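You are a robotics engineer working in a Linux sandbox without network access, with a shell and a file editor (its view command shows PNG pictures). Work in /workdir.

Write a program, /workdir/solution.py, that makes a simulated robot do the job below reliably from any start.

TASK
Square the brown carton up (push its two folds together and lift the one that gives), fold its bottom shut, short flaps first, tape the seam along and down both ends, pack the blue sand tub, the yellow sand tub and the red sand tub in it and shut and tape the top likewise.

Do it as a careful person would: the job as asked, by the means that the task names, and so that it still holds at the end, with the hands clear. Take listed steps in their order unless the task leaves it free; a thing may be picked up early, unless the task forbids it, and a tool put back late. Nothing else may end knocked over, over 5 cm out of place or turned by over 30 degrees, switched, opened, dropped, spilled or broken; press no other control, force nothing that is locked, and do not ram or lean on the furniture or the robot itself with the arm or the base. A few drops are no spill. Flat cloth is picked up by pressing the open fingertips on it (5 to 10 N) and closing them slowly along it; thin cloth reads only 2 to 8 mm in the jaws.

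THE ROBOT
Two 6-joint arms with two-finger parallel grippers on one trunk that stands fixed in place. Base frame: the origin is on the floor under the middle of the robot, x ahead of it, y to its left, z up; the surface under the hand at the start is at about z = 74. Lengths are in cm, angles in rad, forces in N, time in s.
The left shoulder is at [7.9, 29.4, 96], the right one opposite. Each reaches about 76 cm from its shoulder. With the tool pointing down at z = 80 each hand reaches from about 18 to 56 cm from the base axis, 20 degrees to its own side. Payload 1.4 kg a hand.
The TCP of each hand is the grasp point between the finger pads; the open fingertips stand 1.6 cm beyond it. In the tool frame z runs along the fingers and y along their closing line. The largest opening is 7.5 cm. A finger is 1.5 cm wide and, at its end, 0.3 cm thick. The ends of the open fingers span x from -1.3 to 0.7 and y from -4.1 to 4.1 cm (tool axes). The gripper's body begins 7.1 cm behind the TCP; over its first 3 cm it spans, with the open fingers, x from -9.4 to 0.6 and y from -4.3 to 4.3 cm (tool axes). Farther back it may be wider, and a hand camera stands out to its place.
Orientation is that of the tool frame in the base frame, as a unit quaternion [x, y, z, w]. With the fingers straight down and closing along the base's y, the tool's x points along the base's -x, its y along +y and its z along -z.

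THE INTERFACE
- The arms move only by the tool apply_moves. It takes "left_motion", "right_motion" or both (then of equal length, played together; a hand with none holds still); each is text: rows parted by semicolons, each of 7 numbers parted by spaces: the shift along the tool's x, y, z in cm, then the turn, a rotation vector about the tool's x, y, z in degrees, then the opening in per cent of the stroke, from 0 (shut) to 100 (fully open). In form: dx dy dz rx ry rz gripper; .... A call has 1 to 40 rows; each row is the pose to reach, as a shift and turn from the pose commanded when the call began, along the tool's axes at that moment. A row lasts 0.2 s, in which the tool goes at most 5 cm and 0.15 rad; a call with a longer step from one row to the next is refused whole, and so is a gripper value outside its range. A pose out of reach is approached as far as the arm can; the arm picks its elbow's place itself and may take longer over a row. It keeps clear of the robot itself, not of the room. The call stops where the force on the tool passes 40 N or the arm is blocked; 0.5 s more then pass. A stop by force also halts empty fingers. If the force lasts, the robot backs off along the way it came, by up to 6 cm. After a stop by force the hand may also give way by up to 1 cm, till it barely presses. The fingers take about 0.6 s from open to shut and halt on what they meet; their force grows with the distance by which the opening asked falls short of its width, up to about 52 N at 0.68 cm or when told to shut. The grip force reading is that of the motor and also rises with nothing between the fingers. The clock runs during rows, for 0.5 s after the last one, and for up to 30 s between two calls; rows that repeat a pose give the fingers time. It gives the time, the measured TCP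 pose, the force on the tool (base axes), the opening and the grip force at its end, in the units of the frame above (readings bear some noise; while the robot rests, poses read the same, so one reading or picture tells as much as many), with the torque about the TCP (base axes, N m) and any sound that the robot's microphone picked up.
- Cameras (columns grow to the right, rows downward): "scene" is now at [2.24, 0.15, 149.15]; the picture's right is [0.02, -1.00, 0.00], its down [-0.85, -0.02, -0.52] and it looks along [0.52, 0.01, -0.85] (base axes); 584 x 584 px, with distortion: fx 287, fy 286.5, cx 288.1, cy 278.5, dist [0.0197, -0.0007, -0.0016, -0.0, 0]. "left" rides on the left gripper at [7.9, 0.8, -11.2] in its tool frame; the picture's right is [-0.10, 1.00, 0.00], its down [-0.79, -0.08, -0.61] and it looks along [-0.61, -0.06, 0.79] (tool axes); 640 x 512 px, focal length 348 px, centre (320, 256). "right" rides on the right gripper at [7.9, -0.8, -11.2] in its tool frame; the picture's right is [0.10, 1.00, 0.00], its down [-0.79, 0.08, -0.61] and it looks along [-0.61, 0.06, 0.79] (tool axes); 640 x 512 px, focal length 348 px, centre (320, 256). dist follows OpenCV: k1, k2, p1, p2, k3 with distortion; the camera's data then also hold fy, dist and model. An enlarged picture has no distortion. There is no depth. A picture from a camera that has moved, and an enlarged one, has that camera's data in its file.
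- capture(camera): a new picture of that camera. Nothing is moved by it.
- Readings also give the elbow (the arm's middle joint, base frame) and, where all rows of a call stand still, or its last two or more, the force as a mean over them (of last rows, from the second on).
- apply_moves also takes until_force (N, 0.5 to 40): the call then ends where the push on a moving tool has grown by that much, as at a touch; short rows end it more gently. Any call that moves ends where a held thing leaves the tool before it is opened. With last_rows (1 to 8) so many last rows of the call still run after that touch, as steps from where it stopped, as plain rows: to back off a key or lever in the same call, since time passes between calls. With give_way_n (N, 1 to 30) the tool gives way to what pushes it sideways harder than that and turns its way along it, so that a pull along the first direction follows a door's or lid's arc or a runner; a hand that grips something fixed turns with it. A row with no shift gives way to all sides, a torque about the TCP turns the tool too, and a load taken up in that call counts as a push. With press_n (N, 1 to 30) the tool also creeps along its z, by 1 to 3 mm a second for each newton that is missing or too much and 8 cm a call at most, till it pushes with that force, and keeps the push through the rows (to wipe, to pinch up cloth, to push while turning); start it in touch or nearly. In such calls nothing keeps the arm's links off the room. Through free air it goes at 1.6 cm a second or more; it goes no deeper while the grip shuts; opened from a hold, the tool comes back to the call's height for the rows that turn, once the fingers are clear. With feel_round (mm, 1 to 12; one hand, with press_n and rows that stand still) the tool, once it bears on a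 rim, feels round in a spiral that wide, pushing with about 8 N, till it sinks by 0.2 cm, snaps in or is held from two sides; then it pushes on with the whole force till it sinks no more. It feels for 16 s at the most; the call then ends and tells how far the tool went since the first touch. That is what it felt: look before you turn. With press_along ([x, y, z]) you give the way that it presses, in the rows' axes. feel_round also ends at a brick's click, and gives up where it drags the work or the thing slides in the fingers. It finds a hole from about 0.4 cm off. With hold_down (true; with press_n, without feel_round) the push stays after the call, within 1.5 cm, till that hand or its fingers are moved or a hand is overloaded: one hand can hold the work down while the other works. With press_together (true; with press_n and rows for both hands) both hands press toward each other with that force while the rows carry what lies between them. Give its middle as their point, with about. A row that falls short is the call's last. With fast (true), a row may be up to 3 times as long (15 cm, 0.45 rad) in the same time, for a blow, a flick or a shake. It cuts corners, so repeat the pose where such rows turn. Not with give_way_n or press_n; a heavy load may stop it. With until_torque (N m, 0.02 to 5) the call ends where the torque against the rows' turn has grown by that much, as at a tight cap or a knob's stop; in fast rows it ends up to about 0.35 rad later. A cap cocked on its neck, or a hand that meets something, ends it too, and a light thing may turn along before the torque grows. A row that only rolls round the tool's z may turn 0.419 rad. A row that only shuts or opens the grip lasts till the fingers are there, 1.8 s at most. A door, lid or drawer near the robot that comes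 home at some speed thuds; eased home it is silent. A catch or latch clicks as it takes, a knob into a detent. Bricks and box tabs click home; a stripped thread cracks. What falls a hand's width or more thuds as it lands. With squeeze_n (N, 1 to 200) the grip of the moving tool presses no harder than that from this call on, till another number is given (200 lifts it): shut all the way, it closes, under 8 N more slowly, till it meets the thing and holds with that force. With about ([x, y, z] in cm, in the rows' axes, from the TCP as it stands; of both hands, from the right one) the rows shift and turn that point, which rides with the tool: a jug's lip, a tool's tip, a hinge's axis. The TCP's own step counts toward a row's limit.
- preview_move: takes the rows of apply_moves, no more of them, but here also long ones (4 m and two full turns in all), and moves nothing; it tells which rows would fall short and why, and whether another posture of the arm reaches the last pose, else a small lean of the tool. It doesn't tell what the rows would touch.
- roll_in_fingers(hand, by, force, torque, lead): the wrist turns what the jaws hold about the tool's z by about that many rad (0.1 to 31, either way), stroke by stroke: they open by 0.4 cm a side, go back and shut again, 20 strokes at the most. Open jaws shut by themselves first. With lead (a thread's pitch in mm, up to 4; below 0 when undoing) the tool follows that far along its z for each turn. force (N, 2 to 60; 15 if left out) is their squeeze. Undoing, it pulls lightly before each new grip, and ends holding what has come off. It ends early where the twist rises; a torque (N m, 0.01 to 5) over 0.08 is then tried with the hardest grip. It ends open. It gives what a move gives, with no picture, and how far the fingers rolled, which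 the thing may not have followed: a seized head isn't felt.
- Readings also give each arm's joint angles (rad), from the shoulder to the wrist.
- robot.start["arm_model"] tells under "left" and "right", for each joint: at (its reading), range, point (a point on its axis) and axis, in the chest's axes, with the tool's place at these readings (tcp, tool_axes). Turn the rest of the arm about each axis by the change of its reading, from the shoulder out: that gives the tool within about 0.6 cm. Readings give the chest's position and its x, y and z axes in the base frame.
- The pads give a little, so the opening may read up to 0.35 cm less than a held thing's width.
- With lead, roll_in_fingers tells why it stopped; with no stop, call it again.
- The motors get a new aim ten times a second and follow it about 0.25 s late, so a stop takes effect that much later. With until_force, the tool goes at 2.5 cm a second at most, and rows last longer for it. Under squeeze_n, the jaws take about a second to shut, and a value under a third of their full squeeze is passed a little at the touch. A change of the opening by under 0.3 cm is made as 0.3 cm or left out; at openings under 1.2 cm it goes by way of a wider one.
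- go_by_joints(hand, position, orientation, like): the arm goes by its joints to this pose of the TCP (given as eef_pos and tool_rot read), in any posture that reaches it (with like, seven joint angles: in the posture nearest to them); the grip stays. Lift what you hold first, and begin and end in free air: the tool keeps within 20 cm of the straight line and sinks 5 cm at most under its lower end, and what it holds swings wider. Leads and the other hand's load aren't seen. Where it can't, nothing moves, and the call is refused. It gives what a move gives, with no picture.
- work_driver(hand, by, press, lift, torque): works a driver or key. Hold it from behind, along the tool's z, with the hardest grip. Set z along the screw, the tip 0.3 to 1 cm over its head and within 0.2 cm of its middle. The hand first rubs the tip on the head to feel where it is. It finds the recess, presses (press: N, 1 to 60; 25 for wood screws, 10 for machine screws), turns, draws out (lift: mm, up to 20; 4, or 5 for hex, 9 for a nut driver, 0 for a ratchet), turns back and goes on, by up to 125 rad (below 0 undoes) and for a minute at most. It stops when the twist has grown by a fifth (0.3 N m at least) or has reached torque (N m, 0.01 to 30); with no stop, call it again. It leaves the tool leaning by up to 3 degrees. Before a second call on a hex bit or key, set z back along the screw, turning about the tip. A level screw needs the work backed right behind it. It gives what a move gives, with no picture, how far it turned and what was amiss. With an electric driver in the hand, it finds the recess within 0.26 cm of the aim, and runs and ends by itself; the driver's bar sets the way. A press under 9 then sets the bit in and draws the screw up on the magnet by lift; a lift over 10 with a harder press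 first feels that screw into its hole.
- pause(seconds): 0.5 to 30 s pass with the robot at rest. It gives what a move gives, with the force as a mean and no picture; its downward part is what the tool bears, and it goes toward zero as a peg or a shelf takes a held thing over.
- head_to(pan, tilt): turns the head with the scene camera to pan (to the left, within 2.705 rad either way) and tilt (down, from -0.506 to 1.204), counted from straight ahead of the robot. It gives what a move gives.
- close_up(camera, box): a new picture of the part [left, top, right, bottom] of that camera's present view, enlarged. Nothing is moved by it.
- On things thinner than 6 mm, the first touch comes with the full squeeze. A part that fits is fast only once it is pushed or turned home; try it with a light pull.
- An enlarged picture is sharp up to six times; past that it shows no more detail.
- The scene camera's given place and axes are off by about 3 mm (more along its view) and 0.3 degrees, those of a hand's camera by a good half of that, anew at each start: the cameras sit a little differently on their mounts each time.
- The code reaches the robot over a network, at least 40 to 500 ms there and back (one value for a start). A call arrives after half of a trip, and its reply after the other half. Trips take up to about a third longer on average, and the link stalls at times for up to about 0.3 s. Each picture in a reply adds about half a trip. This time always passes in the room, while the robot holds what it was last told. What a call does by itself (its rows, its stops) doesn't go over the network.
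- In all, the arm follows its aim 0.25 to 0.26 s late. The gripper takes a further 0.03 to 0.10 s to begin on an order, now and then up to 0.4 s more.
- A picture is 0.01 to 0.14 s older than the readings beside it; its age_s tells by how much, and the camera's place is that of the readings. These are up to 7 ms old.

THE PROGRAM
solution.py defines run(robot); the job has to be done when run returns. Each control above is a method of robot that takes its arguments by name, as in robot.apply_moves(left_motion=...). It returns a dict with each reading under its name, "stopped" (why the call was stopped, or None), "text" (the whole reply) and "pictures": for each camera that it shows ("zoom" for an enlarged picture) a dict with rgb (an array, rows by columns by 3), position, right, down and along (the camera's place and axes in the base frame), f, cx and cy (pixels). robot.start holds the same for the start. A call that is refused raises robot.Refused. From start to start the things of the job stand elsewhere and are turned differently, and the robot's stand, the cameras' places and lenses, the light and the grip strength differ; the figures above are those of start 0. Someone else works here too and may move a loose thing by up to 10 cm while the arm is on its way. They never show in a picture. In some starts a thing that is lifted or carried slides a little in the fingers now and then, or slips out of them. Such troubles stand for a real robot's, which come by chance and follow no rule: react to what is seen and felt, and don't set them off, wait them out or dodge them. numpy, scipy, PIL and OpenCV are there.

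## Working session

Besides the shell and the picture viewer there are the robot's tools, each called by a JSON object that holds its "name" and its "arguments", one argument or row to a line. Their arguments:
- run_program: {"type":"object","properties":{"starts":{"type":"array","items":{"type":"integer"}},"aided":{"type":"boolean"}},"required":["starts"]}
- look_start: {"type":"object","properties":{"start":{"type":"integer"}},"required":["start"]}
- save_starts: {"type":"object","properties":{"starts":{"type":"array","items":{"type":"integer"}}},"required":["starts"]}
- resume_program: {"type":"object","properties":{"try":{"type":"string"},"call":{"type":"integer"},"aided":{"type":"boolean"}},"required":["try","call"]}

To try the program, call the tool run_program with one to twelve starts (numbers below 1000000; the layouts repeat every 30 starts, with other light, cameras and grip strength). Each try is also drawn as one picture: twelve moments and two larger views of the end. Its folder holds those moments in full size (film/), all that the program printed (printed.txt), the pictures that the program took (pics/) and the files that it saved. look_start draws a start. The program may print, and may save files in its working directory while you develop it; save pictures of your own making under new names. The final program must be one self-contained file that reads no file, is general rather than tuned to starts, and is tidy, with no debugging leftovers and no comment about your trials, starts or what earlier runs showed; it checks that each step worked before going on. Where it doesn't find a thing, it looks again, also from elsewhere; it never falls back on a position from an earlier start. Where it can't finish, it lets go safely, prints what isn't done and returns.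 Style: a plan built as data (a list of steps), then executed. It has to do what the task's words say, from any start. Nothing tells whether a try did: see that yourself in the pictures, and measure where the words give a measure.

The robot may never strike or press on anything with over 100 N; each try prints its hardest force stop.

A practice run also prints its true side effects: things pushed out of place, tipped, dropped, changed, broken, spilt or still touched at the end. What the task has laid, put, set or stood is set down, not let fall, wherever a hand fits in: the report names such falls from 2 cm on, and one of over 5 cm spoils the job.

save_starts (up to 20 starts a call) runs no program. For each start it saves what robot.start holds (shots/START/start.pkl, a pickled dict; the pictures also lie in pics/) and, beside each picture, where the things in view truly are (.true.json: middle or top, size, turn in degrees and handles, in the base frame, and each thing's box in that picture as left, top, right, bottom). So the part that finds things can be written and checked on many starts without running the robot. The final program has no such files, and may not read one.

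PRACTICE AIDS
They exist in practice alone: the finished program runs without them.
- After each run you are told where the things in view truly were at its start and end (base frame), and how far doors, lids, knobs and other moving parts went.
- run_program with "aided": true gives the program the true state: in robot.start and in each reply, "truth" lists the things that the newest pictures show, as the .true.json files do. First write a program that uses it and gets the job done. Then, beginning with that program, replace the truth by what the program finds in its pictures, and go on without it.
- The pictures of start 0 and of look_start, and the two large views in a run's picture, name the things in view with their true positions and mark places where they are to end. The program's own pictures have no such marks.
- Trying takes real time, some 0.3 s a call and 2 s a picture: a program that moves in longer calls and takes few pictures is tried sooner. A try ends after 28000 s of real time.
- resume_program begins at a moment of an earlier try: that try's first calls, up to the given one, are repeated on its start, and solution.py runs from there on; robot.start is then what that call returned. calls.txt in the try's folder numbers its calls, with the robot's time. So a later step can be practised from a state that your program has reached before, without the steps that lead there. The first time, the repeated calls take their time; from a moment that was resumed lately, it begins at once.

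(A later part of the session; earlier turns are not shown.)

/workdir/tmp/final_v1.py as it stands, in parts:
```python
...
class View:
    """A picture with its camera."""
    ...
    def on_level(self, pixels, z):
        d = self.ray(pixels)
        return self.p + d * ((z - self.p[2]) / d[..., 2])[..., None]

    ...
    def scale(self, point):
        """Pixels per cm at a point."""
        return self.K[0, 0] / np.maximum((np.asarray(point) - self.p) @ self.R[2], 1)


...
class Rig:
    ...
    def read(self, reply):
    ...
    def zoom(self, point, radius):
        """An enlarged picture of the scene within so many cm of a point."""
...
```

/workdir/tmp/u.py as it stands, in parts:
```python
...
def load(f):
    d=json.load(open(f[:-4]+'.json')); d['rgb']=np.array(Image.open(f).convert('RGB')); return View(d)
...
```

{"name": "run_program", "arguments": {
  "starts": [120,121,122,123,124,125,126,127,128,129,130,131]
}}

```text
start 120: the program ran to its end; ended at 1329 s after 607 calls; force stops 0; side effects: none; picture: runs/103_start120/film.png
truly, at the start (base frame, cm): brown carton middle [41.3, -13.9, 74.2], turned -98.0 degrees; blue sand tub middle [46.5, 21.0, 76.5], turned -107.0 degrees; brown carton inside top [36.9, -13.3, 81.8], turned -98.0 degrees; yellow sand tub middle [49.6, 11.7, 76.5], turned -69.0 degrees; red sand tub middle [55.6, 19.5, 76.5], turned -100.0 degrees; order tray middle [50.7, 16.4, 74.6], turned -88.0 degrees; brown carton left bottom flap middle [33.4, -9.3, 74.8], turned to 0.0 degrees (shut 90.0, open 0.0); brown carton front bottom flap middle [32.5, -12.7, 74.2], turned to 0.0 degrees (shut 90.0, open 0.0); brown carton left wall middle [41.8, -10.5, 74.8], turned to 2.0 degrees (shut 90.0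, open 0.0); folded yellow t-shirt middle [46.8, 40.8, 77.1], turned -89.0 degrees; brown carton back bottom flap middle [30.5, -27.6, 75.1], turned to 0.0 degrees (shut 90.0, open 0.0); folded yellow t-shirt middle [47.9, 40.1, 75.0], turned -91.0 degrees; brown carton left top flap middle [50.2, -11.6, 74.8], turned to 0.0 degrees (shut 90.0, open 0.0); brown carton back wall middle [39.3, -28.8, 75.1], turned to 178.0 degrees (shut 90.0, open 0.0); brown carton front top flap middle [50.1, -15.1, 74.2], turned to 0.0 degrees (shut 90.0, open 0.0); brown carton back top flap middle [48.1, -30.0, 75.1], turned to 0.0 degrees (shut 90.0, open 0.0)
truly, at the end (base frame, cm): red sand tub middle [51.4, -27.5, 76.8], turned -180.0 degrees; folded yellow t-shirt middle [46.8, 40.8, 77.1], turned -89.0 degrees; folded yellow t-shirt middle [47.9, 40.1, 75.0], turned -91.0 degrees; brown carton back wall middle [41.5, -27.0, 79.2], turned to 91.1 degrees (shut 90.0, open 0.0); brown carton back top flap middle [44.4, -24.5, 84.3], turned to 90.2 degrees (shut 90.0, open 0.0); red tape gun middle [51.3, -51.4, 76.9], turned -8.0 degrees; tea towel middle [47.7, -68.8, 75.9], its own corners [[36.3, -69.6, 74.1], [45.6, -73.7, 74.1], [60.7, -71.3, 74.1], [46.4, -71.3, 79.7]], 20% lying open; brown carton right top flap middle [52.0, -27.6, 83.9], turned to 89.9 degrees (shut 90.0, open 0.0); brown carton back bottom flap middle [44.4, -24.5, 74.2], turned to 90.0 degrees (shut 90.0, open 0.0); brown carton left top flap middle [42.6, -16.2, 83.9], turned to 89.9 degrees (shut 90.0, open 0.0); brown carton right wall middle [54.5, -30.5, 79.2], turned to 88.9 degrees (shut 90.0, open 0.0); order tray middle [50.7, 16.4, 74.6], turned -88.0 degrees
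truly, parts that move: brown carton left bottom flap turns from 90 (shut) to 0 (open) degrees: 0 at the start, 0 to 145.9 on the way, 89.7 at the end; brown carton front bottom flap turns from 90 (shut) to 0 (open) degrees: 0 at the start, -35.1 to 90.3 on the way, 89.9 at the end; brown carton left wall turns from 90 (shut) to 0 (open) degrees: 2 at the start, 2 to 135 on the way, 88.9 at the end; brown carton back bottom flap turns from 90 (shut) to 0 (open) degrees: 0 at the start, -20.3 to 90.3 on the way, 90 at the end; brown carton left top flap turns from 90 (shut) to 0 (open) degrees: 0 at the start, 0 to 126.5 on the way, 89.9 at the end; brown carton back wall turns from 90 (shut) to 0 (open) degrees: 178 at the start, 45 to 178 on the way, 91.1 at the end; brown carton front top flap turns from 90 (shut) to 0 (open) degrees: 0 at the start, -21.8 to 90.3 on the way, 90.2 at the end; brown carton back top flap turns from 90 (shut) to 0 (open) degrees: 0 at the start, -34.1 to 90.3 on the way, 90.2 at the end
The carton is packed and taped.

start 121: the program ran to its end; ended at 1242 s after 608 calls; force stops 0; side effects: none; picture: runs/103_start121/film.png
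truly, at the start (base frame, cm): blue sand tub middle [48.6, 13.9, 76.5], turned -108.0 degrees; brown carton inside top [42.1, -20.3, 81.8], turned -78.0 degrees; yellow sand tub middle [51.6, 4.6, 76.5], turned -70.0 degrees; red sand tub middle [57.7, 12.4, 76.5], turned -101.0 degrees; folded yellow t-shirt middle [51.8, 35.8, 77.1], turned -89.0 degrees; brown carton left bottom flap middle [37.4, -17.7, 74.8], turned to 0.0 degrees (shut 90.0, open 0.0); folded yellow t-shirt middle [52.9, 35.1, 75.0], turned -91.0 degrees; brown carton front bottom flap middle [37.8, -21.3, 74.2], turned to 0.0 degrees (shut 90.0, open 0.0); brown carton left wall middle [45.7, -15.9, 74.8], turned to 2.0 degrees (shut 90.0, open 0.0); brown carton back bottom flap middle [41.0, -35.9, 75.1], turned to 0.0 degrees (shut 90.0, open 0.0); brown carton left top flap middle [54.0, -14.1, 74.8], turned to 0.0 degrees (shut 90.0, open 0.0); brown carton back wall middle [49.7, -34.0, 75.1], turned to 178.0 degrees (shut 90.0, open 0.0); brown carton front top flap middle [55.1, -17.5, 74.2], turned to 0.0 degrees (shut 90.0, open 0.0); brown carton back top flap middle [58.3, -32.1, 75.1], turned to 0.0 degrees (shut 90.0, open 0.0); white dish middle [72.5, 38.0, 75.1], turned -90.0 degrees
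truly, at the end (base frame, cm): red sand tub middle [51.3, -27.2, 76.8], turned -128.0 degrees; brown carton back wall middle [41.7, -26.4, 79.2], turned to 91.2 degrees (shut 90.0, open 0.0); folded yellow t-shirt middle [51.8, 35.8, 77.1], turned -89.0 degrees; brown carton back top flap middle [44.6, -23.9, 84.3], turned to 90.2 degrees (shut 90.0, open 0.0); folded yellow t-shirt middle [52.9, 35.1, 75.0], turned -91.0 degrees; brown carton right top flap middle [52.2, -27.0, 83.9], turned to 89.9 degrees (shut 90.0, open 0.0); brown carton left top flap middle [42.7, -15.7, 83.9], turned to 89.9 degrees (shut 90.0, open 0.0); brown carton right wall middle [54.7, -29.8, 79.2], turned to 88.8 degrees (shut 90.0, open 0.0)
truly, parts that move: brown carton left bottom flap turns from 90 (shut) to 0 (open) degrees: 0 at the start, 0 to 146.3 on the way, 89.7 at the end; brown carton front bottom flap turns from 90 (shut) to 0 (open) degrees: 0 at the start, -35.2 to 90.3 on the way, 90 at the end; brown carton left wall turns from 90 (shut) to 0 (open) degrees: 2 at the start, 2 to 135 on the way, 88.8 at the end; brown carton back bottom flap turns from 90 (shut) to 0 (open) degrees: 0 at the start, -17.5 to 90.3 on the way, 90 at the end; brown carton left top flap turns from 90 (shut) to 0 (open) degrees: 0 at the start, 0 to 127.1 on the way, 89.9 at the end; brown carton back wall turns from 90 (shut) to 0 (open) degrees: 178 at the start, 45 to 178 on the way, 91.2 at the end; brown carton front top flap turns from 90 (shut) to 0 (open) degrees: 0 at the start, -22.1 to 90.2 on the way, 90.2 at the end; brown carton back top flap turns from 90 (shut) to 0 (open) degrees: 0 at the start, -34.7 to 90.3 on the way, 90.2 at the end
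The carton is packed and taped.

start 122: the program ran to its end; ended at 1337 s after 607 calls; force stops 0; side effects: none; picture: runs/103_start122/film.png
truly, at the start (base frame, cm): brown carton middle [51.5, -18.0, 74.2], turned -82.0 degrees; blue sand tub middle [49.7, 15.9, 76.5], turned -125.0 degrees; brown carton inside top [47.1, -18.6, 81.8], turned -82.0 degrees; yellow sand tub middle [49.7, 6.1, 76.5], turned -88.0 degrees; red sand tub middle [57.8, 11.7, 76.5], turned -119.0 degrees; brown carton left bottom flap middle [42.6, -15.7, 74.8], turned to 0.0 degrees (shut 90.0, open 0.0); brown carton front bottom flap middle [42.7, -19.2, 74.2], turned to 0.0 degrees (shut 90.0, open 0.0); brown carton back bottom flap middle [44.7, -34.1, 75.1], turned to 0.0 degrees (shut 90.0, open 0.0); brown carton left wall middle [51.0, -14.6, 74.8], turned to 2.0 degrees (shut 90.0, open 0.0); order tray middle [52.2, 10.2, 74.6], turned -107.0 degrees; brown carton back wall middle [53.5, -32.9, 75.1], turned to 178.0 degrees (shut 90.0, open 0.0); brown carton left top flap middle [59.4, -13.4, 74.8], turned to 0.0 degrees (shut 90.0, open 0.0); brown carton front top flap middle [60.3, -16.8, 74.2], turned to 0.0 degrees (shut 90.0, open 0.0); brown carton back top flap middle [62.3, -31.7, 75.1], turned to 0.0 degrees (shut 90.0, open 0.0); folded yellow t-shirt middle [56.8, 35.8, 77.1], turned -89.0 degrees; folded yellow t-shirt middle [57.9, 35.1, 75.0], turned -91.0 degrees
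truly, at the end (base frame, cm): brown carton middle [56.3, -16.5, 79.2], turned -49.0 degrees; red sand tub middle [54.2, -27.2, 76.8], turned -136.0 degrees; brown carton back wall middle [44.8, -26.7, 79.2], turned to 91.1 degrees (shut 90.0, open 0.0); brown carton back top flap middle [47.7, -24.2, 84.3], turned to 90.2 degrees (shut 90.0, open 0.0); folded yellow t-shirt middle [56.8, 35.8, 77.1], turned -89.0 degrees; folded yellow t-shirt middle [57.9, 35.1, 75.0], turned -91.0 degrees; brown carton right top flap middle [55.3, -27.2, 83.9], turned to 89.9 degrees (shut 90.0, open 0.0); brown carton left top flap middle [45.8, -16.0, 83.9], turned to 89.9 degrees (shut 90.0, open 0.0)
truly, parts that move: brown carton left bottom flap turns from 90 (shut) to 0 (open) degrees: 0 at the start, 0 to 143.6 on the way, 89.7 at the end; brown carton front bottom flap turns from 90 (shut) to 0 (open) degrees: 0 at the start, -35.4 to 90.3 on the way, 89.9 at the end; brown carton back bottom flap turns from 90 (shut) to 0 (open) degrees: 0 at the start, -18.9 to 90.3 on the way, 90 at the end; brown carton left wall turns from 90 (shut) to 0 (open) degrees: 2 at the start, 2 to 135 on the way, 88.9 at the end; brown carton back wall turns from 90 (shut) to 0 (open) degrees: 178 at the start, 45 to 178 on the way, 91.1 at the end; brown carton left top flap turns from 90 (shut) to 0 (open) degrees: 0 at the start, 0 to 123.3 on the way, 89.9 at the end; brown carton front top flap turns from 90 (shut) to 0 (open) degrees: 0 at the start, -22.6 to 90.3 on the way, 90.2 at the end; brown carton back top flap turns from 90 (shut) to 0 (open) degrees: 0 at the start, -34.5 to 90.3 on the way, 90.2 at the end
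The carton is packed and taped.

start 123: the program ran to its end; ended at 1650 s after 718 calls; force stops 0; side effects: none; picture: runs/103_start123/film.png
truly, at the start (base frame, cm): brown carton middle [48.0, -17.2, 74.2], turned -98.0 degrees; blue sand tub middle [47.4, 14.1, 76.5], turned -96.0 degrees; brown carton inside top [43.6, -16.5, 81.8], turned -98.0 degrees; yellow sand tub middle [52.2, 5.6, 76.5], turned -58.0 degrees; red sand tub middle [56.6, 14.4, 76.5], turned -89.0 degrees; brown carton left bottom flap middle [40.1, -12.4, 74.8], turned to 0.0 degrees (shut 90.0, open 0.0); brown carton front bottom flap middle [39.2, -15.9, 74.2], turned to 0.0 degrees (shut 90.0, open 0.0); brown carton back bottom flap middle [37.0, -30.7, 75.1], turned to 0.0 degrees (shut 90.0, open 0.0); brown carton left wall middle [48.5, -13.7, 74.8], turned to 2.0 degrees (shut 90.0, open 0.0); brown carton back wall middle [45.8, -32.0, 75.1], turned to 178.0 degrees (shut 90.0, open 0.0); folded yellow t-shirt middle [51.8, 35.8, 77.1], turned -89.0 degrees; brown carton left top flap middle [56.9, -14.9, 74.8], turned to 0.0 degrees (shut 90.0, open 0.0); folded yellow t-shirt middle [52.9, 35.1, 75.0], turned -91.0 degrees; brown carton front top flap middle [56.8, -18.5, 74.2], turned to 0.0 degrees (shut 90.0, open 0.0); brown carton back top flap middle [54.6, -33.3, 75.1], turned to 0.0 degrees (shut 90.0, open 0.0); order tray middle [52.3, 10.4, 74.6], turned -77.0 degrees
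truly, at the end (base frame, cm): red sand tub middle [50.7, -27.2, 76.8], turned -159.0 degrees; brown carton back wall middle [40.9, -26.9, 79.2], turned to 91.1 degrees (shut 90.0, open 0.0); folded yellow t-shirt middle [51.8, 35.8, 77.1], turned -89.0 degrees; brown carton back top flap middle [43.7, -24.3, 84.3], turned to 90.1 degrees (shut 90.0, open 0.0); folded yellow t-shirt middle [52.9, 35.1, 75.0], turned -91.0 degrees; brown carton right top flap middle [51.4, -27.1, 83.9], turned to 89.9 degrees (shut 90.0, open 0.0); brown carton back bottom flap middle [43.7, -24.3, 74.2], turned to 90.0 degrees (shut 90.0, open 0.0); brown carton left top flap middle [41.6, -16.1, 83.9], turned to 89.9 degrees (shut 90.0, open 0.0); brown carton right wall middle [54.0, -29.9, 79.2], turned to 88.9 degrees (shut 90.0, open 0.0)
truly, parts that move: brown carton left bottom flap turns from 90 (shut) to 0 (open) degrees: 0 at the start, 0 to 145.9 on the way, 89.7 at the end; brown carton front bottom flap turns from 90 (shut) to 0 (open) degrees: 0 at the start, -34.7 to 90.3 on the way, 89.9 at the end; brown carton back bottom flap turns from 90 (shut) to 0 (open) degrees: 0 at the start, -21.7 to 90.3 on the way, 90 at the end; brown carton left wall turns from 90 (shut) to 0 (open) degrees: 2 at the start, 2 to 135 on the way, 88.9 at the end; brown carton back wall turns from 90 (shut) to 0 (open) degrees: 178 at the start, 45 to 178 on the way, 91.1 at the end; brown carton left top flap turns from 90 (shut) to 0 (open) degrees: 0 at the start, 0 to 123.1 on the way, 89.9 at the end; brown carton front top flap turns from 90 (shut) to 0 (open) degrees: 0 at the start, -23.4 to 90.3 on the way, 90.2 at the end; brown carton back top flap turns from 90 (shut) to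 0 (open) degrees: 0 at the start, -33.8 to 90.3 on the way, 90.1 at the end
Trouble with "tape the bottom": a move was stopped: stopped in row 6 (right hand): the held thing left the tool; the commanded pose is now the measured one.
Trouble with "pack the blue tub": the tub has been moved.
Trouble with "put the gun back": a move was stopped: stopped in row 1 (right hand): the held thing left the tool; the commanded pose is now the measured one.
The carton is packed and taped.

start 124: the program ran to its end; ended at 1341 s after 635 calls; force stops 0; side effects: none; picture: runs/103_start124/film.png
truly, at the start (base frame, cm): blue sand tub middle [51.9, 14.1, 76.5], turned -112.0 degrees; brown carton inside top [42.8, -16.7, 81.8], turned -82.0 degrees; yellow sand tub middle [54.1, 4.5, 76.5], turned -75.0 degrees; red sand tub middle [60.8, 11.9, 76.5], turned -105.0 degrees; brown carton left bottom flap middle [38.3, -13.8, 74.8], turned to 0.0 degrees (shut 90.0, open 0.0); brown carton front bottom flap middle [38.4, -17.3, 74.2], turned to 0.0 degrees (shut 90.0, open 0.0); brown carton left wall middle [46.7, -12.6, 74.8], turned to 2.0 degrees (shut 90.0, open 0.0); brown carton back bottom flap middle [40.4, -32.2, 75.1], turned to 0.0 degrees (shut 90.0, open 0.0); brown carton back wall middle [49.2, -30.9, 75.1], turned to 178.0 degrees (shut 90.0, open 0.0); brown carton left top flap middle [55.2, -11.5, 74.8], turned to 0.0 degrees (shut 90.0, open 0.0); brown carton front top flap middle [56.0, -14.9, 74.2], turned to 0.0 degrees (shut 90.0, open 0.0); folded yellow t-shirt middle [51.8, 35.8, 77.1], turned -89.0 degrees; brown carton back top flap middle [58.0, -29.7, 75.1], turned to 0.0 degrees (shut 90.0, open 0.0); folded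 yellow t-shirt middle [52.9, 35.1, 75.0], turned -91.0 degrees; order tray middle [55.6, 9.1, 74.6], turned -93.0 degrees
truly, at the end (base frame, cm): red sand tub middle [51.8, -27.3, 76.8], turned -130.0 degrees; brown carton back wall middle [42.1, -26.9, 79.2], turned to 91.2 degrees (shut 90.0, open 0.0); folded yellow t-shirt middle [51.8, 35.8, 77.1], turned -89.0 degrees; brown carton back top flap middle [45.0, -24.4, 84.3], turned to 90.2 degrees (shut 90.0, open 0.0); folded yellow t-shirt middle [52.9, 35.1, 75.0], turned -91.0 degrees; brown carton right top flap middle [52.6, -27.4, 83.9], turned to 89.9 degrees (shut 90.0, open 0.0); brown carton back bottom flap middle [45.0, -24.4, 74.2], turned to 90.0 degrees (shut 90.0, open 0.0); brown carton left top flap middle [43.0, -16.2, 83.9], turned to 89.9 degrees (shut 90.0, open 0.0); brown carton right wall middle [55.2, -30.2, 79.2], turned to 88.8 degrees (shut 90.0, open 0.0)
truly, parts that move: brown carton left bottom flap turns from 90 (shut) to 0 (open) degrees: 0 at the start, 0 to 145.3 on the way, 89.7 at the end; brown carton front bottom flap turns from 90 (shut) to 0 (open) degrees: 0 at the start, -35.4 to 90.3 on the way, 89.9 at the end; brown carton left wall turns from 90 (shut) to 0 (open) degrees: 2 at the start, 2 to 135 on the way, 88.8 at the end; brown carton back bottom flap turns from 90 (shut) to 0 (open) degrees: 0 at the start, -20.3 to 90.3 on the way, 90 at the end; brown carton back wall turns from 90 (shut) to 0 (open) degrees: 178 at the start, 45 to 178 on the way, 91.2 at the end; brown carton left top flap turns from 90 (shut) to 0 (open) degrees: 0 at the start, 0 to 126.1 on the way, 89.9 at the end; brown carton front top flap turns from 90 (shut) to 0 (open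) degrees: 0 at the start, -22.4 to 90.3 on the way, 90.2 at the end; brown carton back top flap turns from 90 (shut) to 0 (open) degrees: 0 at the start, -34.6 to 90.3 on the way, 90.2 at the end
The carton is packed and taped.

start 125: the program ran to its end; ended at 1464 s after 609 calls; force stops 0; side effects: none; picture: runs/103_start125/film.png
truly, at the start (base frame, cm): brown carton middle [42.8, -6.4, 74.2], turned -90.0 degrees; blue sand tub middle [47.8, 23.9, 76.5], turned -122.0 degrees; brown carton inside top [38.3, -6.4, 81.8], turned -90.0 degrees; yellow sand tub middle [48.4, 14.1, 76.5], turned -85.0 degrees; red sand tub middle [56.2, 20.2, 76.5], turned -116.0 degrees; brown carton left bottom flap middle [34.3, -2.9, 74.8], turned to 0.0 degrees (shut 90.0, open 0.0); brown carton front bottom flap middle [33.9, -6.4, 74.2], turned to 0.0 degrees (shut 90.0, open 0.0); brown carton back bottom flap middle [34.0, -21.4, 75.1], turned to 0.0 degrees (shut 90.0, open 0.0); brown carton left wall middle [42.8, -2.9, 74.8], turned to 2.0 degrees (shut 90.0, open 0.0); brown carton back wall middle [42.9, -21.4, 75.1], turned to 178.0 degrees (shut 90.0, open 0.0); folded yellow t-shirt middle [46.8, 45.8, 77.1], turned -89.0 degrees; brown carton left top flap middle [51.3, -2.8, 74.8], turned to 0.0 degrees (shut 90.0, open 0.0); brown carton front top flap middle [51.7, -6.3, 74.2], turned to 0.0 degrees (shut 90.0, open 0.0); folded yellow t-shirt middle [47.9, 45.1, 75.0], turned -91.0 degrees; brown carton back top flap middle [51.7, -21.3, 75.1], turned to 0.0 degrees (shut 90.0, open 0.0); order tray middle [50.6, 18.4, 74.6], turned -104.0 degrees
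truly, at the end (base frame, cm): brown carton middle [54.1, -8.5, 79.2], turned -50.0 degrees; red sand tub middle [51.8, -19.0, 76.8], turned 157.0 degrees; folded yellow t-shirt middle [46.8, 45.8, 77.1], turned -89.0 degrees; folded yellow t-shirt middle [47.9, 45.1, 75.0], turned -91.0 degrees; tea towel middle [47.7, -63.9, 76.1], its own corners [[36.5, -64.5, 74.1], [45.6, -68.7, 74.1], [60.5, -66.2, 74.1], [46.2, -66.6, 79.9]], 20% lying open; brown carton back wall middle [42.4, -18.5, 79.2], turned to 91.1 degrees (shut 90.0, open 0.0); order tray middle [50.6, 18.4, 74.6], turned -104.0 degrees; brown carton back top flap middle [45.4, -16.1, 84.3], turned to 90.0 degrees (shut 90.0, open 0.0)
truly, parts that move: brown carton left bottom flap turns from 90 (shut) to 0 (open) degrees: 0 at the start, 0 to 145 on the way, 89.7 at the end; brown carton front bottom flap turns from 90 (shut) to 0 (open) degrees: 0 at the start, -34.9 to 90.3 on the way, 89.9 at the end; brown carton back bottom flap turns from 90 (shut) to 0 (open) degrees: 0 at the start, -19.4 to 90.3 on the way, 90 at the end; brown carton left wall turns from 90 (shut) to 0 (open) degrees: 2 at the start, 2 to 135 on the way, 88.9 at the end; brown carton back wall turns from 90 (shut) to 0 (open) degrees: 178 at the start, 45 to 178 on the way, 91.1 at the end; brown carton left top flap turns from 90 (shut) to 0 (open) degrees: 0 at the start, 0 to 125.4 on the way, 89.8 at the end; brown carton front top flap turns from 90 (shut) to 0 (open) degrees: 0 at the start, -21.6 to 90.1 on the way, 90.1 at the end; brown carton back top flap turns from 90 (shut) to 0 (open) degrees: 0 at the start, -34.1 to 90.1 on the way, 90 at the end
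The carton is packed and taped.

start 126: the program ran to its end; ended at 1346 s after 607 calls; force stops 0; side effects: none; picture: runs/103_start126/film.png
truly, at the start (base frame, cm): brown carton middle [46.3, -19.6, 74.2], turned -61.0 degrees; blue sand tub middle [49.0, 15.4, 76.5], turned -114.0 degrees; brown carton inside top [42.4, -21.8, 81.8], turned -61.0 degrees; yellow sand tub middle [50.9, 5.8, 76.5], turned -77.0 degrees; red sand tub middle [57.8, 12.9, 76.5], turned -107.0 degrees; brown carton left bottom flap middle [37.2, -20.6, 74.8], turned to 0.0 degrees (shut 90.0, open 0.0); brown carton front bottom flap middle [38.5, -23.9, 74.2], turned to 0.0 degrees (shut 90.0, open 0.0); brown carton left wall middle [44.6, -16.5, 74.8], turned to 2.0 degrees (shut 90.0, open 0.0); brown carton back bottom flap middle [45.7, -37.0, 75.1], turned to 0.0 degrees (shut 90.0, open 0.0); brown carton left top flap middle [52.1, -12.5, 74.8], turned to 0.0 degrees (shut 90.0, open 0.0); brown carton back wall middle [53.5, -32.8, 75.1], turned to 178.0 degrees (shut 90.0, open 0.0); brown carton front top flap middle [54.1, -15.4, 74.2], turned to 0.0 degrees (shut 90.0, open 0.0); order tray middle [52.5, 10.4, 74.6], turned -95.0 degrees; brown carton back top flap middle [61.3, -28.5, 75.1], turned to 0.0 degrees (shut 90.0, open 0.0); folded yellow t-shirt middle [51.8, 35.8, 77.1], turned -89.0 degrees; folded yellow t-shirt middle [52.9, 35.1, 75.0], turned -91.0 degrees
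truly, at the end (base frame, cm): red sand tub middle [51.5, -27.2, 76.8], turned -132.0 degrees; brown carton back wall middle [41.7, -26.7, 79.2], turned to 91.1 degrees (shut 90.0, open 0.0); folded yellow t-shirt middle [51.8, 35.8, 77.1], turned -89.0 degrees; brown carton back top flap middle [44.5, -24.1, 84.3], turned to 90.2 degrees (shut 90.0, open 0.0); folded yellow t-shirt middle [52.9, 35.1, 75.0], turned -91.0 degrees; brown carton right top flap middle [52.2, -27.0, 83.9], turned to 89.9 degrees (shut 90.0, open 0.0); brown carton back bottom flap middle [44.5, -24.1, 74.2], turned to 90.0 degrees (shut 90.0, open 0.0); brown carton left top flap middle [42.4, -15.9, 83.9], turned to 89.9 degrees (shut 90.0, open 0.0); brown carton right wall middle [54.8, -29.8, 79.2], turned to 88.9 degrees (shut 90.0, open 0.0)
truly, parts that move: brown carton left bottom flap turns from 90 (shut) to 0 (open) degrees: 0 at the start, 0 to 145.5 on the way, 89.7 at the end; brown carton front bottom flap turns from 90 (shut) to 0 (open) degrees: 0 at the start, -34.9 to 90.3 on the way, 89.9 at the end; brown carton left wall turns from 90 (shut) to 0 (open) degrees: 2 at the start, 2 to 135 on the way, 88.9 at the end; brown carton back bottom flap turns from 90 (shut) to 0 (open) degrees: 0 at the start, -20.5 to 90.3 on the way, 90 at the end; brown carton left top flap turns from 90 (shut) to 0 (open) degrees: 0 at the start, 0 to 129.4 on the way, 89.9 at the end; brown carton back wall turns from 90 (shut) to 0 (open) degrees: 178 at the start, 45 to 178 on the way, 91.1 at the end; brown carton front top flap turns from 90 (shut) to 0 (open) degrees: 0 at the start, -23.2 to 90.3 on the way, 90.2 at the end; brown carton back top flap turns from 90 (shut) to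 0 (open) degrees: 0 at the start, -34.3 to 90.3 on the way, 90.2 at the end
The carton is packed and taped.

start 127: the program ran to its end; ended at 1241 s after 609 calls; force stops 0; side effects: none; picture: runs/103_start127/film.png
truly, at the start (base frame, cm): brown carton middle [42.9, -18.2, 74.2], turned -100.0 degrees; blue sand tub middle [48.8, 14.2, 76.5], turned -99.0 degrees; brown carton inside top [38.5, -17.4, 81.8], turned -100.0 degrees; yellow sand tub middle [53.1, 5.4, 76.5], turned -62.0 degrees; red sand tub middle [58.0, 14.1, 76.5], turned -92.0 degrees; brown carton left bottom flap middle [35.1, -13.2, 74.8], turned to 0.0 degrees (shut 90.0, open 0.0); brown carton front bottom flap middle [34.1, -16.6, 74.2], turned to 0.0 degrees (shut 90.0, open 0.0); brown carton left wall middle [43.5, -14.7, 74.8], turned to 2.0 degrees (shut 90.0, open 0.0); brown carton back bottom flap middle [31.4, -31.3, 75.1], turned to 0.0 degrees (shut 90.0, open 0.0); brown carton back wall middle [40.2, -32.9, 75.1], turned to 178.0 degrees (shut 90.0, open 0.0); brown carton left top flap middle [51.8, -16.3, 74.8], turned to 0.0 degrees (shut 90.0, open 0.0); brown carton front top flap middle [51.6, -19.8, 74.2], turned to 0.0 degrees (shut 90.0, open 0.0); brown carton back top flap middle [48.9, -34.5, 75.1], turned to 0.0 degrees (shut 90.0, open 0.0); order tray middle [53.5, 10.3, 74.6], turned -80.0 degrees; folded yellow t-shirt middle [46.8, 35.8, 77.1], turned -89.0 degrees; folded yellow t-shirt middle [47.9, 35.1, 75.0], turned -91.0 degrees
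truly, at the end (base frame, cm): brown carton middle [53.7, -16.9, 79.2], turned -50.0 degrees; red sand tub middle [51.5, -27.3, 76.8], turned -123.0 degrees; folded yellow t-shirt middle [46.8, 35.8, 77.1], turned -89.0 degrees; folded yellow t-shirt middle [47.9, 35.1, 75.0], turned -91.0 degrees; brown carton back wall middle [42.1, -26.9, 79.2], turned to 91.2 degrees (shut 90.0, open 0.0); brown carton back top flap middle [45.0, -24.5, 84.3], turned to 90.2 degrees (shut 90.0, open 0.0); brown carton right top flap middle [52.5, -27.6, 83.9], turned to 89.9 degrees (shut 90.0, open 0.0); brown carton back bottom flap middle [45.0, -24.5, 74.2], turned to 90.0 degrees (shut 90.0, open 0.0); tea towel middle [47.7, -73.9, 76.1], its own corners [[36.5, -74.5, 74.1], [45.6, -78.7, 74.1], [60.5, -76.2, 74.1], [46.2, -76.6, 79.9]], 20% lying open; brown carton left top flap middle [43.3, -16.2, 83.9], turned to 89.9 degrees (shut 90.0, open 0.0); brown carton right wall middle [55.0, -30.5, 79.2], turned to 88.8 degrees (shut 90.0, open 0.0); brown carton front top flap middle [50.8, -19.3, 84.3], turned to 90.2 degrees (shut 90.0, open 0.0)
truly, parts that move: brown carton left bottom flap turns from 90 (shut) to 0 (open) degrees: 0 at the start, 0 to 146.1 on the way, 89.7 at the end; brown carton front bottom flap turns from 90 (shut) to 0 (open) degrees: 0 at the start, -35.6 to 90.3 on the way, 89.9 at the end; brown carton left wall turns from 90 (shut) to 0 (open) degrees: 2 at the start, 2 to 135 on the way, 88.8 at the end; brown carton back bottom flap turns from 90 (shut) to 0 (open) degrees: 0 at the start, -18.6 to 90.3 on the way, 90 at the end; brown carton back wall turns from 90 (shut) to 0 (open) degrees: 178 at the start, 45 to 178 on the way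, 91.2 at the end; brown carton left top flap turns from 90 (shut) to 0 (open) degrees: 0 at the start, 0 to 127.7 on the way, 89.9 at the end; brown carton front top flap turns from 90 (shut) to 0 (open) degrees: 0 at the start, -22.2 to 90.3 on the way, 90.2 at the end; brown carton back top flap turns from 90 (shut) to 0 (open) degrees: 0 at the start, -34.5 to 90.3 on the way, 90.2 at the end
The carton is packed and taped.

start 128: the program ran to its end; ended at 1264 s after 607 calls; force stops 0; side effects: none; picture: runs/103_start128/film.png
truly, at the start (base frame, cm): blue sand tub middle [51.2, 20.7, 76.5], turned -102.0 degrees; brown carton inside top [48.2, -12.2, 81.8], turned -88.0 degrees; yellow sand tub middle [55.1, 11.7, 76.5], turned -65.0 degrees; red sand tub middle [60.4, 20.0, 76.5], turned -95.0 degrees; brown carton front bottom flap middle [43.8, -12.4, 74.2], turned to 0.0 degrees (shut 90.0, open 0.0); brown carton left bottom flap middle [44.0, -8.9, 74.8], turned to 0.0 degrees (shut 90.0, open 0.0); brown carton back bottom flap middle [44.4, -27.4, 75.1], turned to 0.0 degrees (shut 90.0, open 0.0); brown carton left wall middle [52.5, -8.5, 74.8], turned to 2.0 degrees (shut 90.0, open 0.0); brown carton back wall middle [53.2, -27.0, 75.1], turned to 178.0 degrees (shut 90.0, open 0.0); folded yellow t-shirt middle [56.8, 40.8, 77.1], turned -89.0 degrees; brown carton left top flap middle [61.0, -8.2, 74.8], turned to 0.0 degrees (shut 90.0, open 0.0); brown carton front top flap middle [61.5, -11.7, 74.2], turned to 0.0 degrees (shut 90.0, open 0.0); brown carton back top flap middle [62.1, -26.7, 75.1], turned to 0.0 degrees (shut 90.0, open 0.0); folded yellow t-shirt middle [57.9, 40.1, 75.0], turned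 -91.0 degrees; order tray middle [55.7, 16.5, 74.6], turned -83.0 degrees
truly, at the end (base frame, cm): brown carton middle [56.4, -16.6, 79.2], turned -49.0 degrees; red sand tub middle [54.6, -27.0, 76.8], turned -152.0 degrees; brown carton back wall middle [44.9, -26.8, 79.2], turned to 91.0 degrees (shut 90.0, open 0.0); brown carton back top flap middle [47.8, -24.3, 84.3], turned to 90.2 degrees (shut 90.0, open 0.0); folded yellow t-shirt middle [56.8, 40.8, 77.1], turned -89.0 degrees; folded yellow t-shirt middle [57.9, 40.1, 75.0], turned -91.0 degrees; brown carton right top flap middle [55.4, -27.3, 83.9], turned to 89.9 degrees (shut 90.0, open 0.0); brown carton left top flap middle [45.9, -16.0, 83.9], turned to 89.9 degrees (shut 90.0, open 0.0)
truly, parts that move: brown carton front bottom flap turns from 90 (shut) to 0 (open) degrees: 0 at the start, -35 to 90.2 on the way, 89.9 at the end; brown carton left bottom flap turns from 90 (shut) to 0 (open) degrees: 0 at the start, 0 to 144.4 on the way, 89.7 at the end; brown carton back bottom flap turns from 90 (shut) to 0 (open) degrees: 0 at the start, -19.4 to 90.3 on the way, 90 at the end; brown carton left wall turns from 90 (shut) to 0 (open) degrees: 2 at the start, 2 to 135 on the way, 89 at the end; brown carton back wall turns from 90 (shut) to 0 (open) degrees: 178 at the start, 45 to 178 on the way, 91 at the end; brown carton left top flap turns from 90 (shut) to 0 (open) degrees: 0 at the start, 0 to 123.8 on the way, 89.9 at the end; brown carton front top flap turns from 90 (shut) to 0 (open) degrees: 0 at the start, -23 to 90.3 on the way, 90.2 at the end; brown carton back top flap turns from 90 (shut) to 0 (open) degrees: 0 at the start, -34.1 to 90.3 on the way, 90.2 at the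 end
The carton is packed and taped.

start 129: the program ran to its end; ended at 1274 s after 610 calls; force stops 0; side effects: none; picture: runs/103_start129/film.png
truly, at the start (base frame, cm): blue sand tub middle [49.4, 8.3, 76.5], turned -108.0 degrees; brown carton inside top [42.0, -22.4, 81.8], turned -98.0 degrees; yellow sand tub middle [52.3, -1.1, 76.5], turned -70.0 degrees; red sand tub middle [58.4, 6.8, 76.5], turned -101.0 degrees; brown carton left bottom flap middle [38.5, -18.3, 74.8], turned to 0.0 degrees (shut 90.0, open 0.0); brown carton front bottom flap middle [37.6, -21.8, 74.2], turned to 0.0 degrees (shut 90.0, open 0.0); brown carton back bottom flap middle [35.4, -36.6, 75.1], turned to 0.0 degrees (shut 90.0, open 0.0); brown carton left wall middle [46.9, -19.6, 74.8], turned to 2.0 degrees (shut 90.0, open 0.0); folded yellow t-shirt middle [51.8, 30.8, 77.1], turned -89.0 degrees; folded yellow t-shirt middle [52.9, 30.1, 75.0], turned -91.0 degrees; brown carton back wall middle [44.2, -37.9, 75.1], turned to 178.0 degrees (shut 90.0, open 0.0); brown carton left top flap middle [55.3, -20.8, 74.8], turned to 0.0 degrees (shut 90.0, open 0.0); brown carton front top flap middle [55.2, -24.4, 74.2], turned to 0.0 degrees (shut 90.0, open 0.0); brown carton back top flap middle [53.0, -39.2, 75.1], turned to 0.0 degrees (shut 90.0, open 0.0); order tray middle [53.5, 3.7, 74.6], turned -89.0 degrees; white dish middle [72.5, 33.0, 75.1], turned -90.0 degrees
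truly, at the end (base frame, cm): brown carton middle [53.4, -17.1, 79.2], turned -49.0 degrees; red sand tub middle [51.5, -27.6, 76.8], turned -120.0 degrees; brown carton back wall middle [41.9, -27.4, 79.2], turned to 91.1 degrees (shut 90.0, open 0.0); folded yellow t-shirt middle [51.8, 30.8, 77.1], turned -89.0 degrees; brown carton back top flap middle [44.8, -24.9, 84.3], turned to 90.2 degrees (shut 90.0, open 0.0); folded yellow t-shirt middle [52.9, 30.1, 75.0], turned -91.0 degrees; brown carton right top flap middle [52.4, -27.8, 83.9], turned to 89.9 degrees (shut 90.0, open 0.0); brown carton back bottom flap middle [44.8, -24.9, 74.2], turned to 90.0 degrees (shut 90.0, open 0.0); brown carton left top flap middle [42.9, -16.6, 83.9], turned to 89.9 degrees (shut 90.0, open 0.0); brown carton right wall middle [55.0, -30.7, 79.2], turned to 88.9 degrees (shut 90.0, open 0.0)
truly, parts that move: brown carton left bottom flap turns from 90 (shut) to 0 (open) degrees: 0 at the start, 0 to 145.8 on the way, 89.7 at the end; brown carton front bottom flap turns from 90 (shut) to 0 (open) degrees: 0 at the start, -34.9 to 90.3 on the way, 90 at the end; brown carton back bottom flap turns from 90 (shut) to 0 (open) degrees: 0 at the start, -20.5 to 90.3 on the way, 90 at the end; brown carton left wall turns from 90 (shut) to 0 (open) degrees: 2 at the start, 2 to 135 on the way, 88.9 at the end; brown carton back wall turns from 90 (shut) to 0 (open) degrees: 178 at the start, 45 to 178 on the way, 91.1 at the end; brown carton left top flap turns from 90 (shut) to 0 (open) degrees: 0 at the start, 0 to 125.5 on the way, 89.9 at the end; brown carton front top flap turns from 90 (shut) to 0 (open) degrees: 0 at the start, -23.1 to 90.3 on the way, 90.2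 at the end; brown carton back top flap turns from 90 (shut) to 0 (open) degrees: 0 at the start, -34 to 90.3 on the way, 90.2 at the end
The carton is packed and taped.

start 130: the program ran to its end; ended at 1297 s after 608 calls; force stops 0; side effects: none; picture: runs/103_start130/film.png
truly, at the start (base frame, cm): blue sand tub middle [43.2, 20.3, 76.5], turned -99.0 degrees; brown carton inside top [37.0, -14.4, 81.8], turned -96.0 degrees; yellow sand tub middle [47.5, 11.5, 76.5], turned -62.0 degrees; red sand tub middle [52.3, 20.1, 76.5], turned -93.0 degrees; brown carton front bottom flap middle [32.6, -13.9, 74.2], turned to 0.0 degrees (shut 90.0, open 0.0); brown carton left bottom flap middle [33.4, -10.5, 74.8], turned to 0.0 degrees (shut 90.0, open 0.0); brown carton left wall middle [41.8, -11.4, 74.8], turned to 2.0 degrees (shut 90.0, open 0.0); brown carton back bottom flap middle [31.1, -28.9, 75.1], turned to 0.0 degrees (shut 90.0, open 0.0); brown carton back wall middle [39.9, -29.8, 75.1], turned to 178.0 degrees (shut 90.0, open 0.0); brown carton left top flap middle [50.2, -12.2, 74.8], turned to 0.0 degrees (shut 90.0, open 0.0); brown carton front top flap middle [50.3, -15.8, 74.2], turned to 0.0 degrees (shut 90.0, open 0.0); brown carton back top flap middle [48.7, -30.7, 75.1], turned to 0.0 degrees (shut 90.0, open 0.0); folded yellow t-shirt middle [46.8, 40.8, 77.1], turned -89.0 degrees; folded yellow t-shirt middle [47.9, 40.1, 75.0], turned -91.0 degrees; order tray middle [47.9, 16.3, 74.6], turned -81.0 degrees; red tape gun middle [51.2, -51.1, 76.9], turned -11.0 degrees
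truly, at the end (base frame, cm): red sand tub middle [51.7, -27.3, 76.8], turned -126.0 degrees; folded yellow t-shirt middle [46.8, 40.8, 77.1], turned -89.0 degrees; folded yellow t-shirt middle [47.9, 40.1, 75.0], turned -91.0 degrees; brown carton back wall middle [41.9, -26.9, 79.2], turned to 91.2 degrees (shut 90.0, open 0.0); brown carton back top flap middle [44.7, -24.4, 84.3], turned to 90.0 degrees (shut 90.0, open 0.0); red tape gun middle [51.4, -51.1, 76.9], turned -11.0 degrees; tea towel middle [47.6, -68.8, 75.9], its own corners [[36.3, -69.6, 74.1], [45.6, -73.7, 74.1], [60.6, -71.2, 74.1], [46.2, -71.3, 79.7]], 20% lying open; brown carton right top flap middle [52.3, -27.4, 83.9], turned to 89.9 degrees (shut 90.0, open 0.0); brown carton left top flap middle [42.8, -16.2, 83.9], turned to 89.9 degrees (shut 90.0, open 0.0); order tray middle [47.9, 16.3, 74.6], turned -81.0 degrees; brown carton right wall middle [54.9, -30.2, 79.2], turned to 88.8 degrees (shut 90.0, open 0.0)
truly, parts that move: brown carton front bottom flap turns from 90 (shut) to 0 (open) degrees: 0 at the start, -34.6 to 90.3 on the way, 89.9 at the end; brown carton left bottom flap turns from 90 (shut) to 0 (open) degrees: 0 at the start, 0 to 146.2 on the way, 89.7 at the end; brown carton left wall turns from 90 (shut) to 0 (open) degrees: 2 at the start, 2 to 135 on the way, 88.8 at the end; brown carton back bottom flap turns from 90 (shut) to 0 (open) degrees: 0 at the start, -20.1 to 90.3 on the way, 90 at the end; brown carton back wall turns from 90 (shut) to 0 (open) degrees: 178 at the start, 45 to 178 on the way, 91.2 at the end; brown carton left top flap turns from 90 (shut) to 0 (open) degrees: 0 at the start, 0 to 122.9 on the way, 89.9 at the end; brown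 carton front top flap turns from 90 (shut) to 0 (open) degrees: 0 at the start, -23.8 to 90.3 on the way, 90.2 at the end; brown carton back top flap turns from 90 (shut) to 0 (open) degrees: 0 at the start, -33.6 to 90.1 on the way, 90 at the end
The carton is packed and taped.

start 131: the program ran to its end; ended at 1215 s after 607 calls; force stops 0; side effects: none; picture: runs/103_start131/film.png
truly, at the start (base frame, cm): blue sand tub middle [47.7, 8.3, 76.5], turned -96.0 degrees; brown carton inside top [42.8, -21.9, 81.8], turned -97.0 degrees; yellow sand tub middle [52.6, -0.2, 76.5], turned -58.0 degrees; red sand tub middle [56.9, 8.7, 76.5], turned -89.0 degrees; brown carton back bottom flap middle [36.7, -36.3, 75.1], turned to 0.0 degrees (shut 90.0, open 0.0); brown carton front bottom flap middle [38.4, -21.4, 74.2], turned to 0.0 degrees (shut 90.0, open 0.0); brown carton left bottom flap middle [39.2, -18.0, 74.8], turned to 0.0 degrees (shut 90.0, open 0.0); brown carton back wall middle [45.6, -37.3, 75.1], turned to 178.0 degrees (shut 90.0, open 0.0); brown carton left wall middle [47.7, -18.9, 74.8], turned to 2.0 degrees (shut 90.0, open 0.0); brown carton back top flap middle [54.4, -38.3, 75.1], turned to 0.0 degrees (shut 90.0, open 0.0); brown carton front top flap middle [56.1, -23.4, 74.2], turned to 0.0 degrees (shut 90.0, open 0.0); brown carton left top flap middle [56.1, -19.9, 74.8], turned to 0.0 degrees (shut 90.0, open 0.0); folded yellow t-shirt middle [51.8, 30.8, 77.1], turned -89.0 degrees; folded yellow t-shirt middle [52.9, 30.1, 75.0], turned -91.0 degrees; order tray middle [52.7, 4.6, 74.6], turned -77.0 degrees; red tape gun middle [63.5, -55.9, 76.9], turned 6.0 degrees
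truly, at the end (base frame, cm): brown carton middle [53.4, -17.6, 79.2], turned -49.0 degrees; red sand tub middle [51.5, -28.4, 76.8], turned -110.0 degrees; brown carton back wall middle [41.9, -27.8, 79.2], turned to 91.2 degrees (shut 90.0, open 0.0); brown carton back top flap middle [44.8, -25.3, 84.3], turned to 90.2 degrees (shut 90.0, open 0.0); folded yellow t-shirt middle [51.8, 30.8, 77.1], turned -89.0 degrees; folded yellow t-shirt middle [52.9, 30.1, 75.0], turned -91.0 degrees; brown carton right top flap middle [52.4, -28.3, 83.9], turned to 89.9 degrees (shut 90.0, open 0.0); brown carton left top flap middle [42.9, -17.1, 83.9], turned to 89.9 degrees (shut 90.0, open 0.0); brown carton back bottom flap middle [44.8, -25.3, 74.2], turned to 90.0 degrees (shut 90.0, open 0.0); brown carton right wall middle [54.9, -31.2, 79.2], turned to 88.8 degrees (shut 90.0, open 0.0); brown carton front top flap middle [50.5, -20.1, 84.3], turned to 90.2 degrees (shut 90.0, open 0.0)
truly, parts that move: brown carton back bottom flap turns from 90 (shut) to 0 (open) degrees: 0 at the start, -19.9 to 90.3 on the way, 90 at the end; brown carton front bottom flap turns from 90 (shut) to 0 (open) degrees: 0 at the start, -34.8 to 90.3 on the way, 90 at the end; brown carton left bottom flap turns from 90 (shut) to 0 (open) degrees: 0 at the start, 0 to 146.2 on the way, 89.7 at the end; brown carton back wall turns from 90 (shut) to 0 (open) degrees: 178 at the start, 45 to 178 on the way, 91.2 at the end; brown carton left wall turns from 90 (shut) to 0 (open) degrees: 2 at the start, 2 to 135 on the way, 88.8 at the end; brown carton back top flap turns from 90 (shut) to 0 (open) degrees: 0 at the start, -34.4 to 90.3 on the way, 90.2 at the end; brown carton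 front top flap turns from 90 (shut) to 0 (open) degrees: 0 at the start, -22.3 to 90.3 on the way, 90.2 at the end; brown carton left top flap turns from 90 (shut) to 0 (open) degrees: 0 at the start, 0 to 126.2 on the way, 89.9 at the end
The carton is packed and taped.
```

View /workdir/runs/103_start123/film.png

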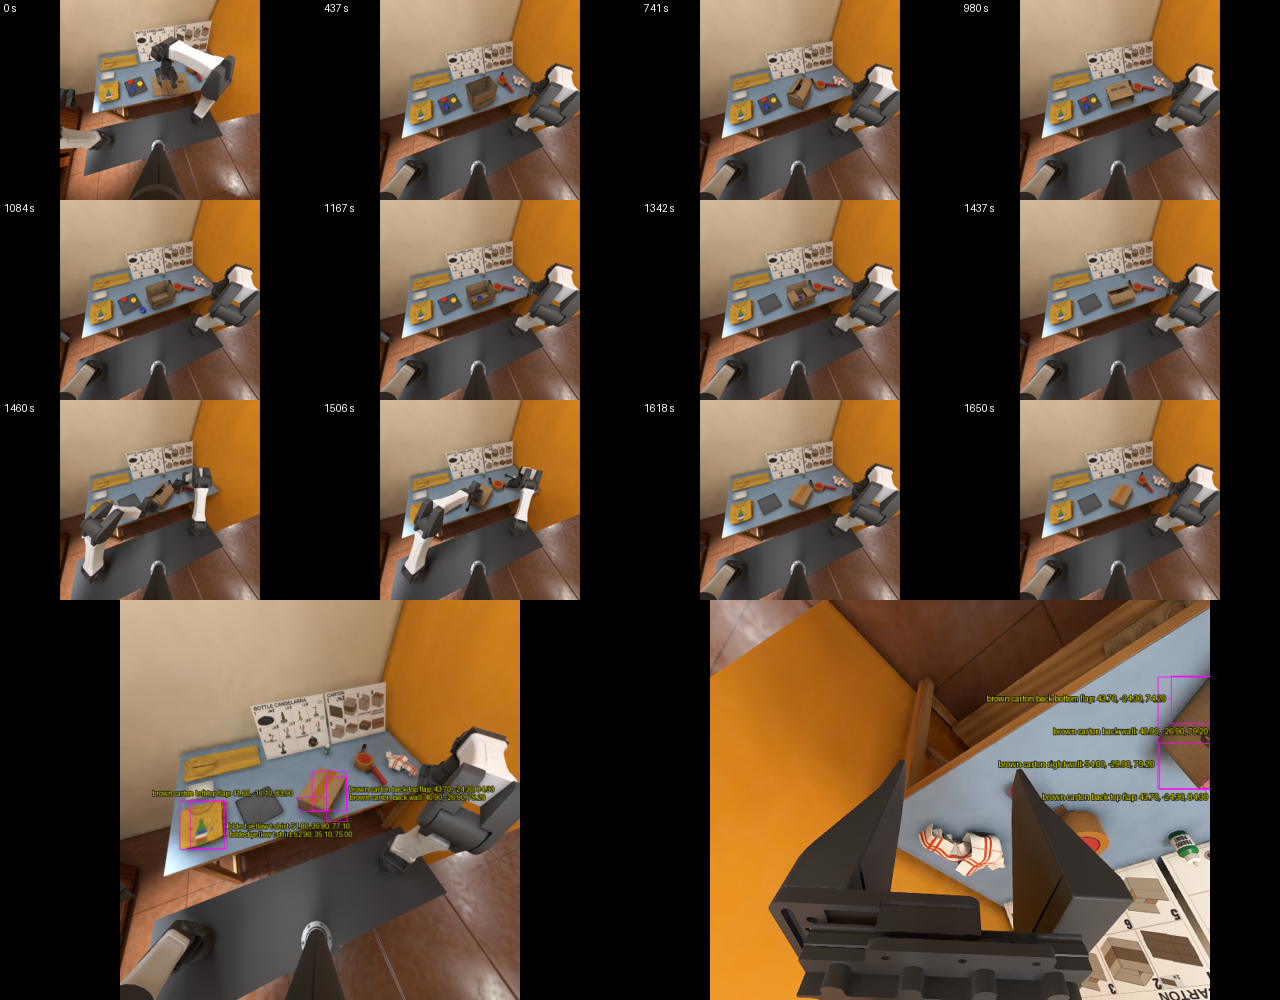

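```bash
cd /workdir && ls runs/103_start120 runs/103_start120/film; cat > dev/verify.py <<'E'
# usage: ./py dev/verify.py 103  -> tmp/v.png : per start bottom tape | tubs | top tape
import json,sys,glob,numpy as np,cv2
from PIL import Image, ImageDraw
g={'__name__':'lib'}; exec(compile(open('/workdir/tmp/final_v1.py').read(),'s','exec'),g); globals().update(g)
rows=[]
for d in sorted(glob.glob('runs/%s_start*'%sys.argv[1])):
    Z_=[]
    for f in sorted(glob.glob(d+'/pics/*zoom.png')):
        j=json.load(open(f[:-4]+'.json')); v=View(dict(j,rgb=np.zeros((2,2,3))))
        W,H=Image.open(f).size
        for z in (84.5,91.7):
            p=v.on_level(np.array([W/2,H/2]),z); w=W/v.scale(p)
            if 31<w<33: Z_.append((f,z)); break
    low=[f for f,z in Z_ if z<90]; high=[f for f,z in Z_ if z>90]
    print(d,len(high),len(low))
    tiles=[Image.open(f).convert('RGB').resize((300,300)) for f in (high[-1],low[-2],low[-1])]
    im=Image.new('RGB',(900,300))
    for k,t in enumerate(tiles): im.paste(t,(300*k,0))
    ImageDraw.Draw(im).text((3,3),d[5:],fill=(255,0,0)); rows.append(im)
n=(len(rows)+1)//2
out=Image.new('RGB',(1810,300*n),'white')
for k,r in enumerate(rows): out.paste(r,(910*(k%2),300*(k//2)))
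out.save('tmp/v.png')
E
./py dev/verify.py 103
```

```text
runs/103_start120:
calls.txt
film
film.png
pics
printed.txt
solution.py

runs/103_start120/film:
00_0s.png
01_165s.png
02_479s.png
03_670s.png
04_786s.png
05_897s.png
06_1006s.png
07_1064s.png
08_1154s.png
09_1189s.png
10_1301s.png
11_1329s.png
runs/103_start120 3 6
runs/103_start121 3 6
runs/103_start122 3 6
runs/103_start123 4 7
runs/103_start124 3 6
runs/103_start125 3 6
runs/103_start126 3 6
runs/103_start127 3 5
runs/103_start128 3 6
runs/103_start129 3 6
runs/103_start130 3 6
runs/103_start131 3 6
```

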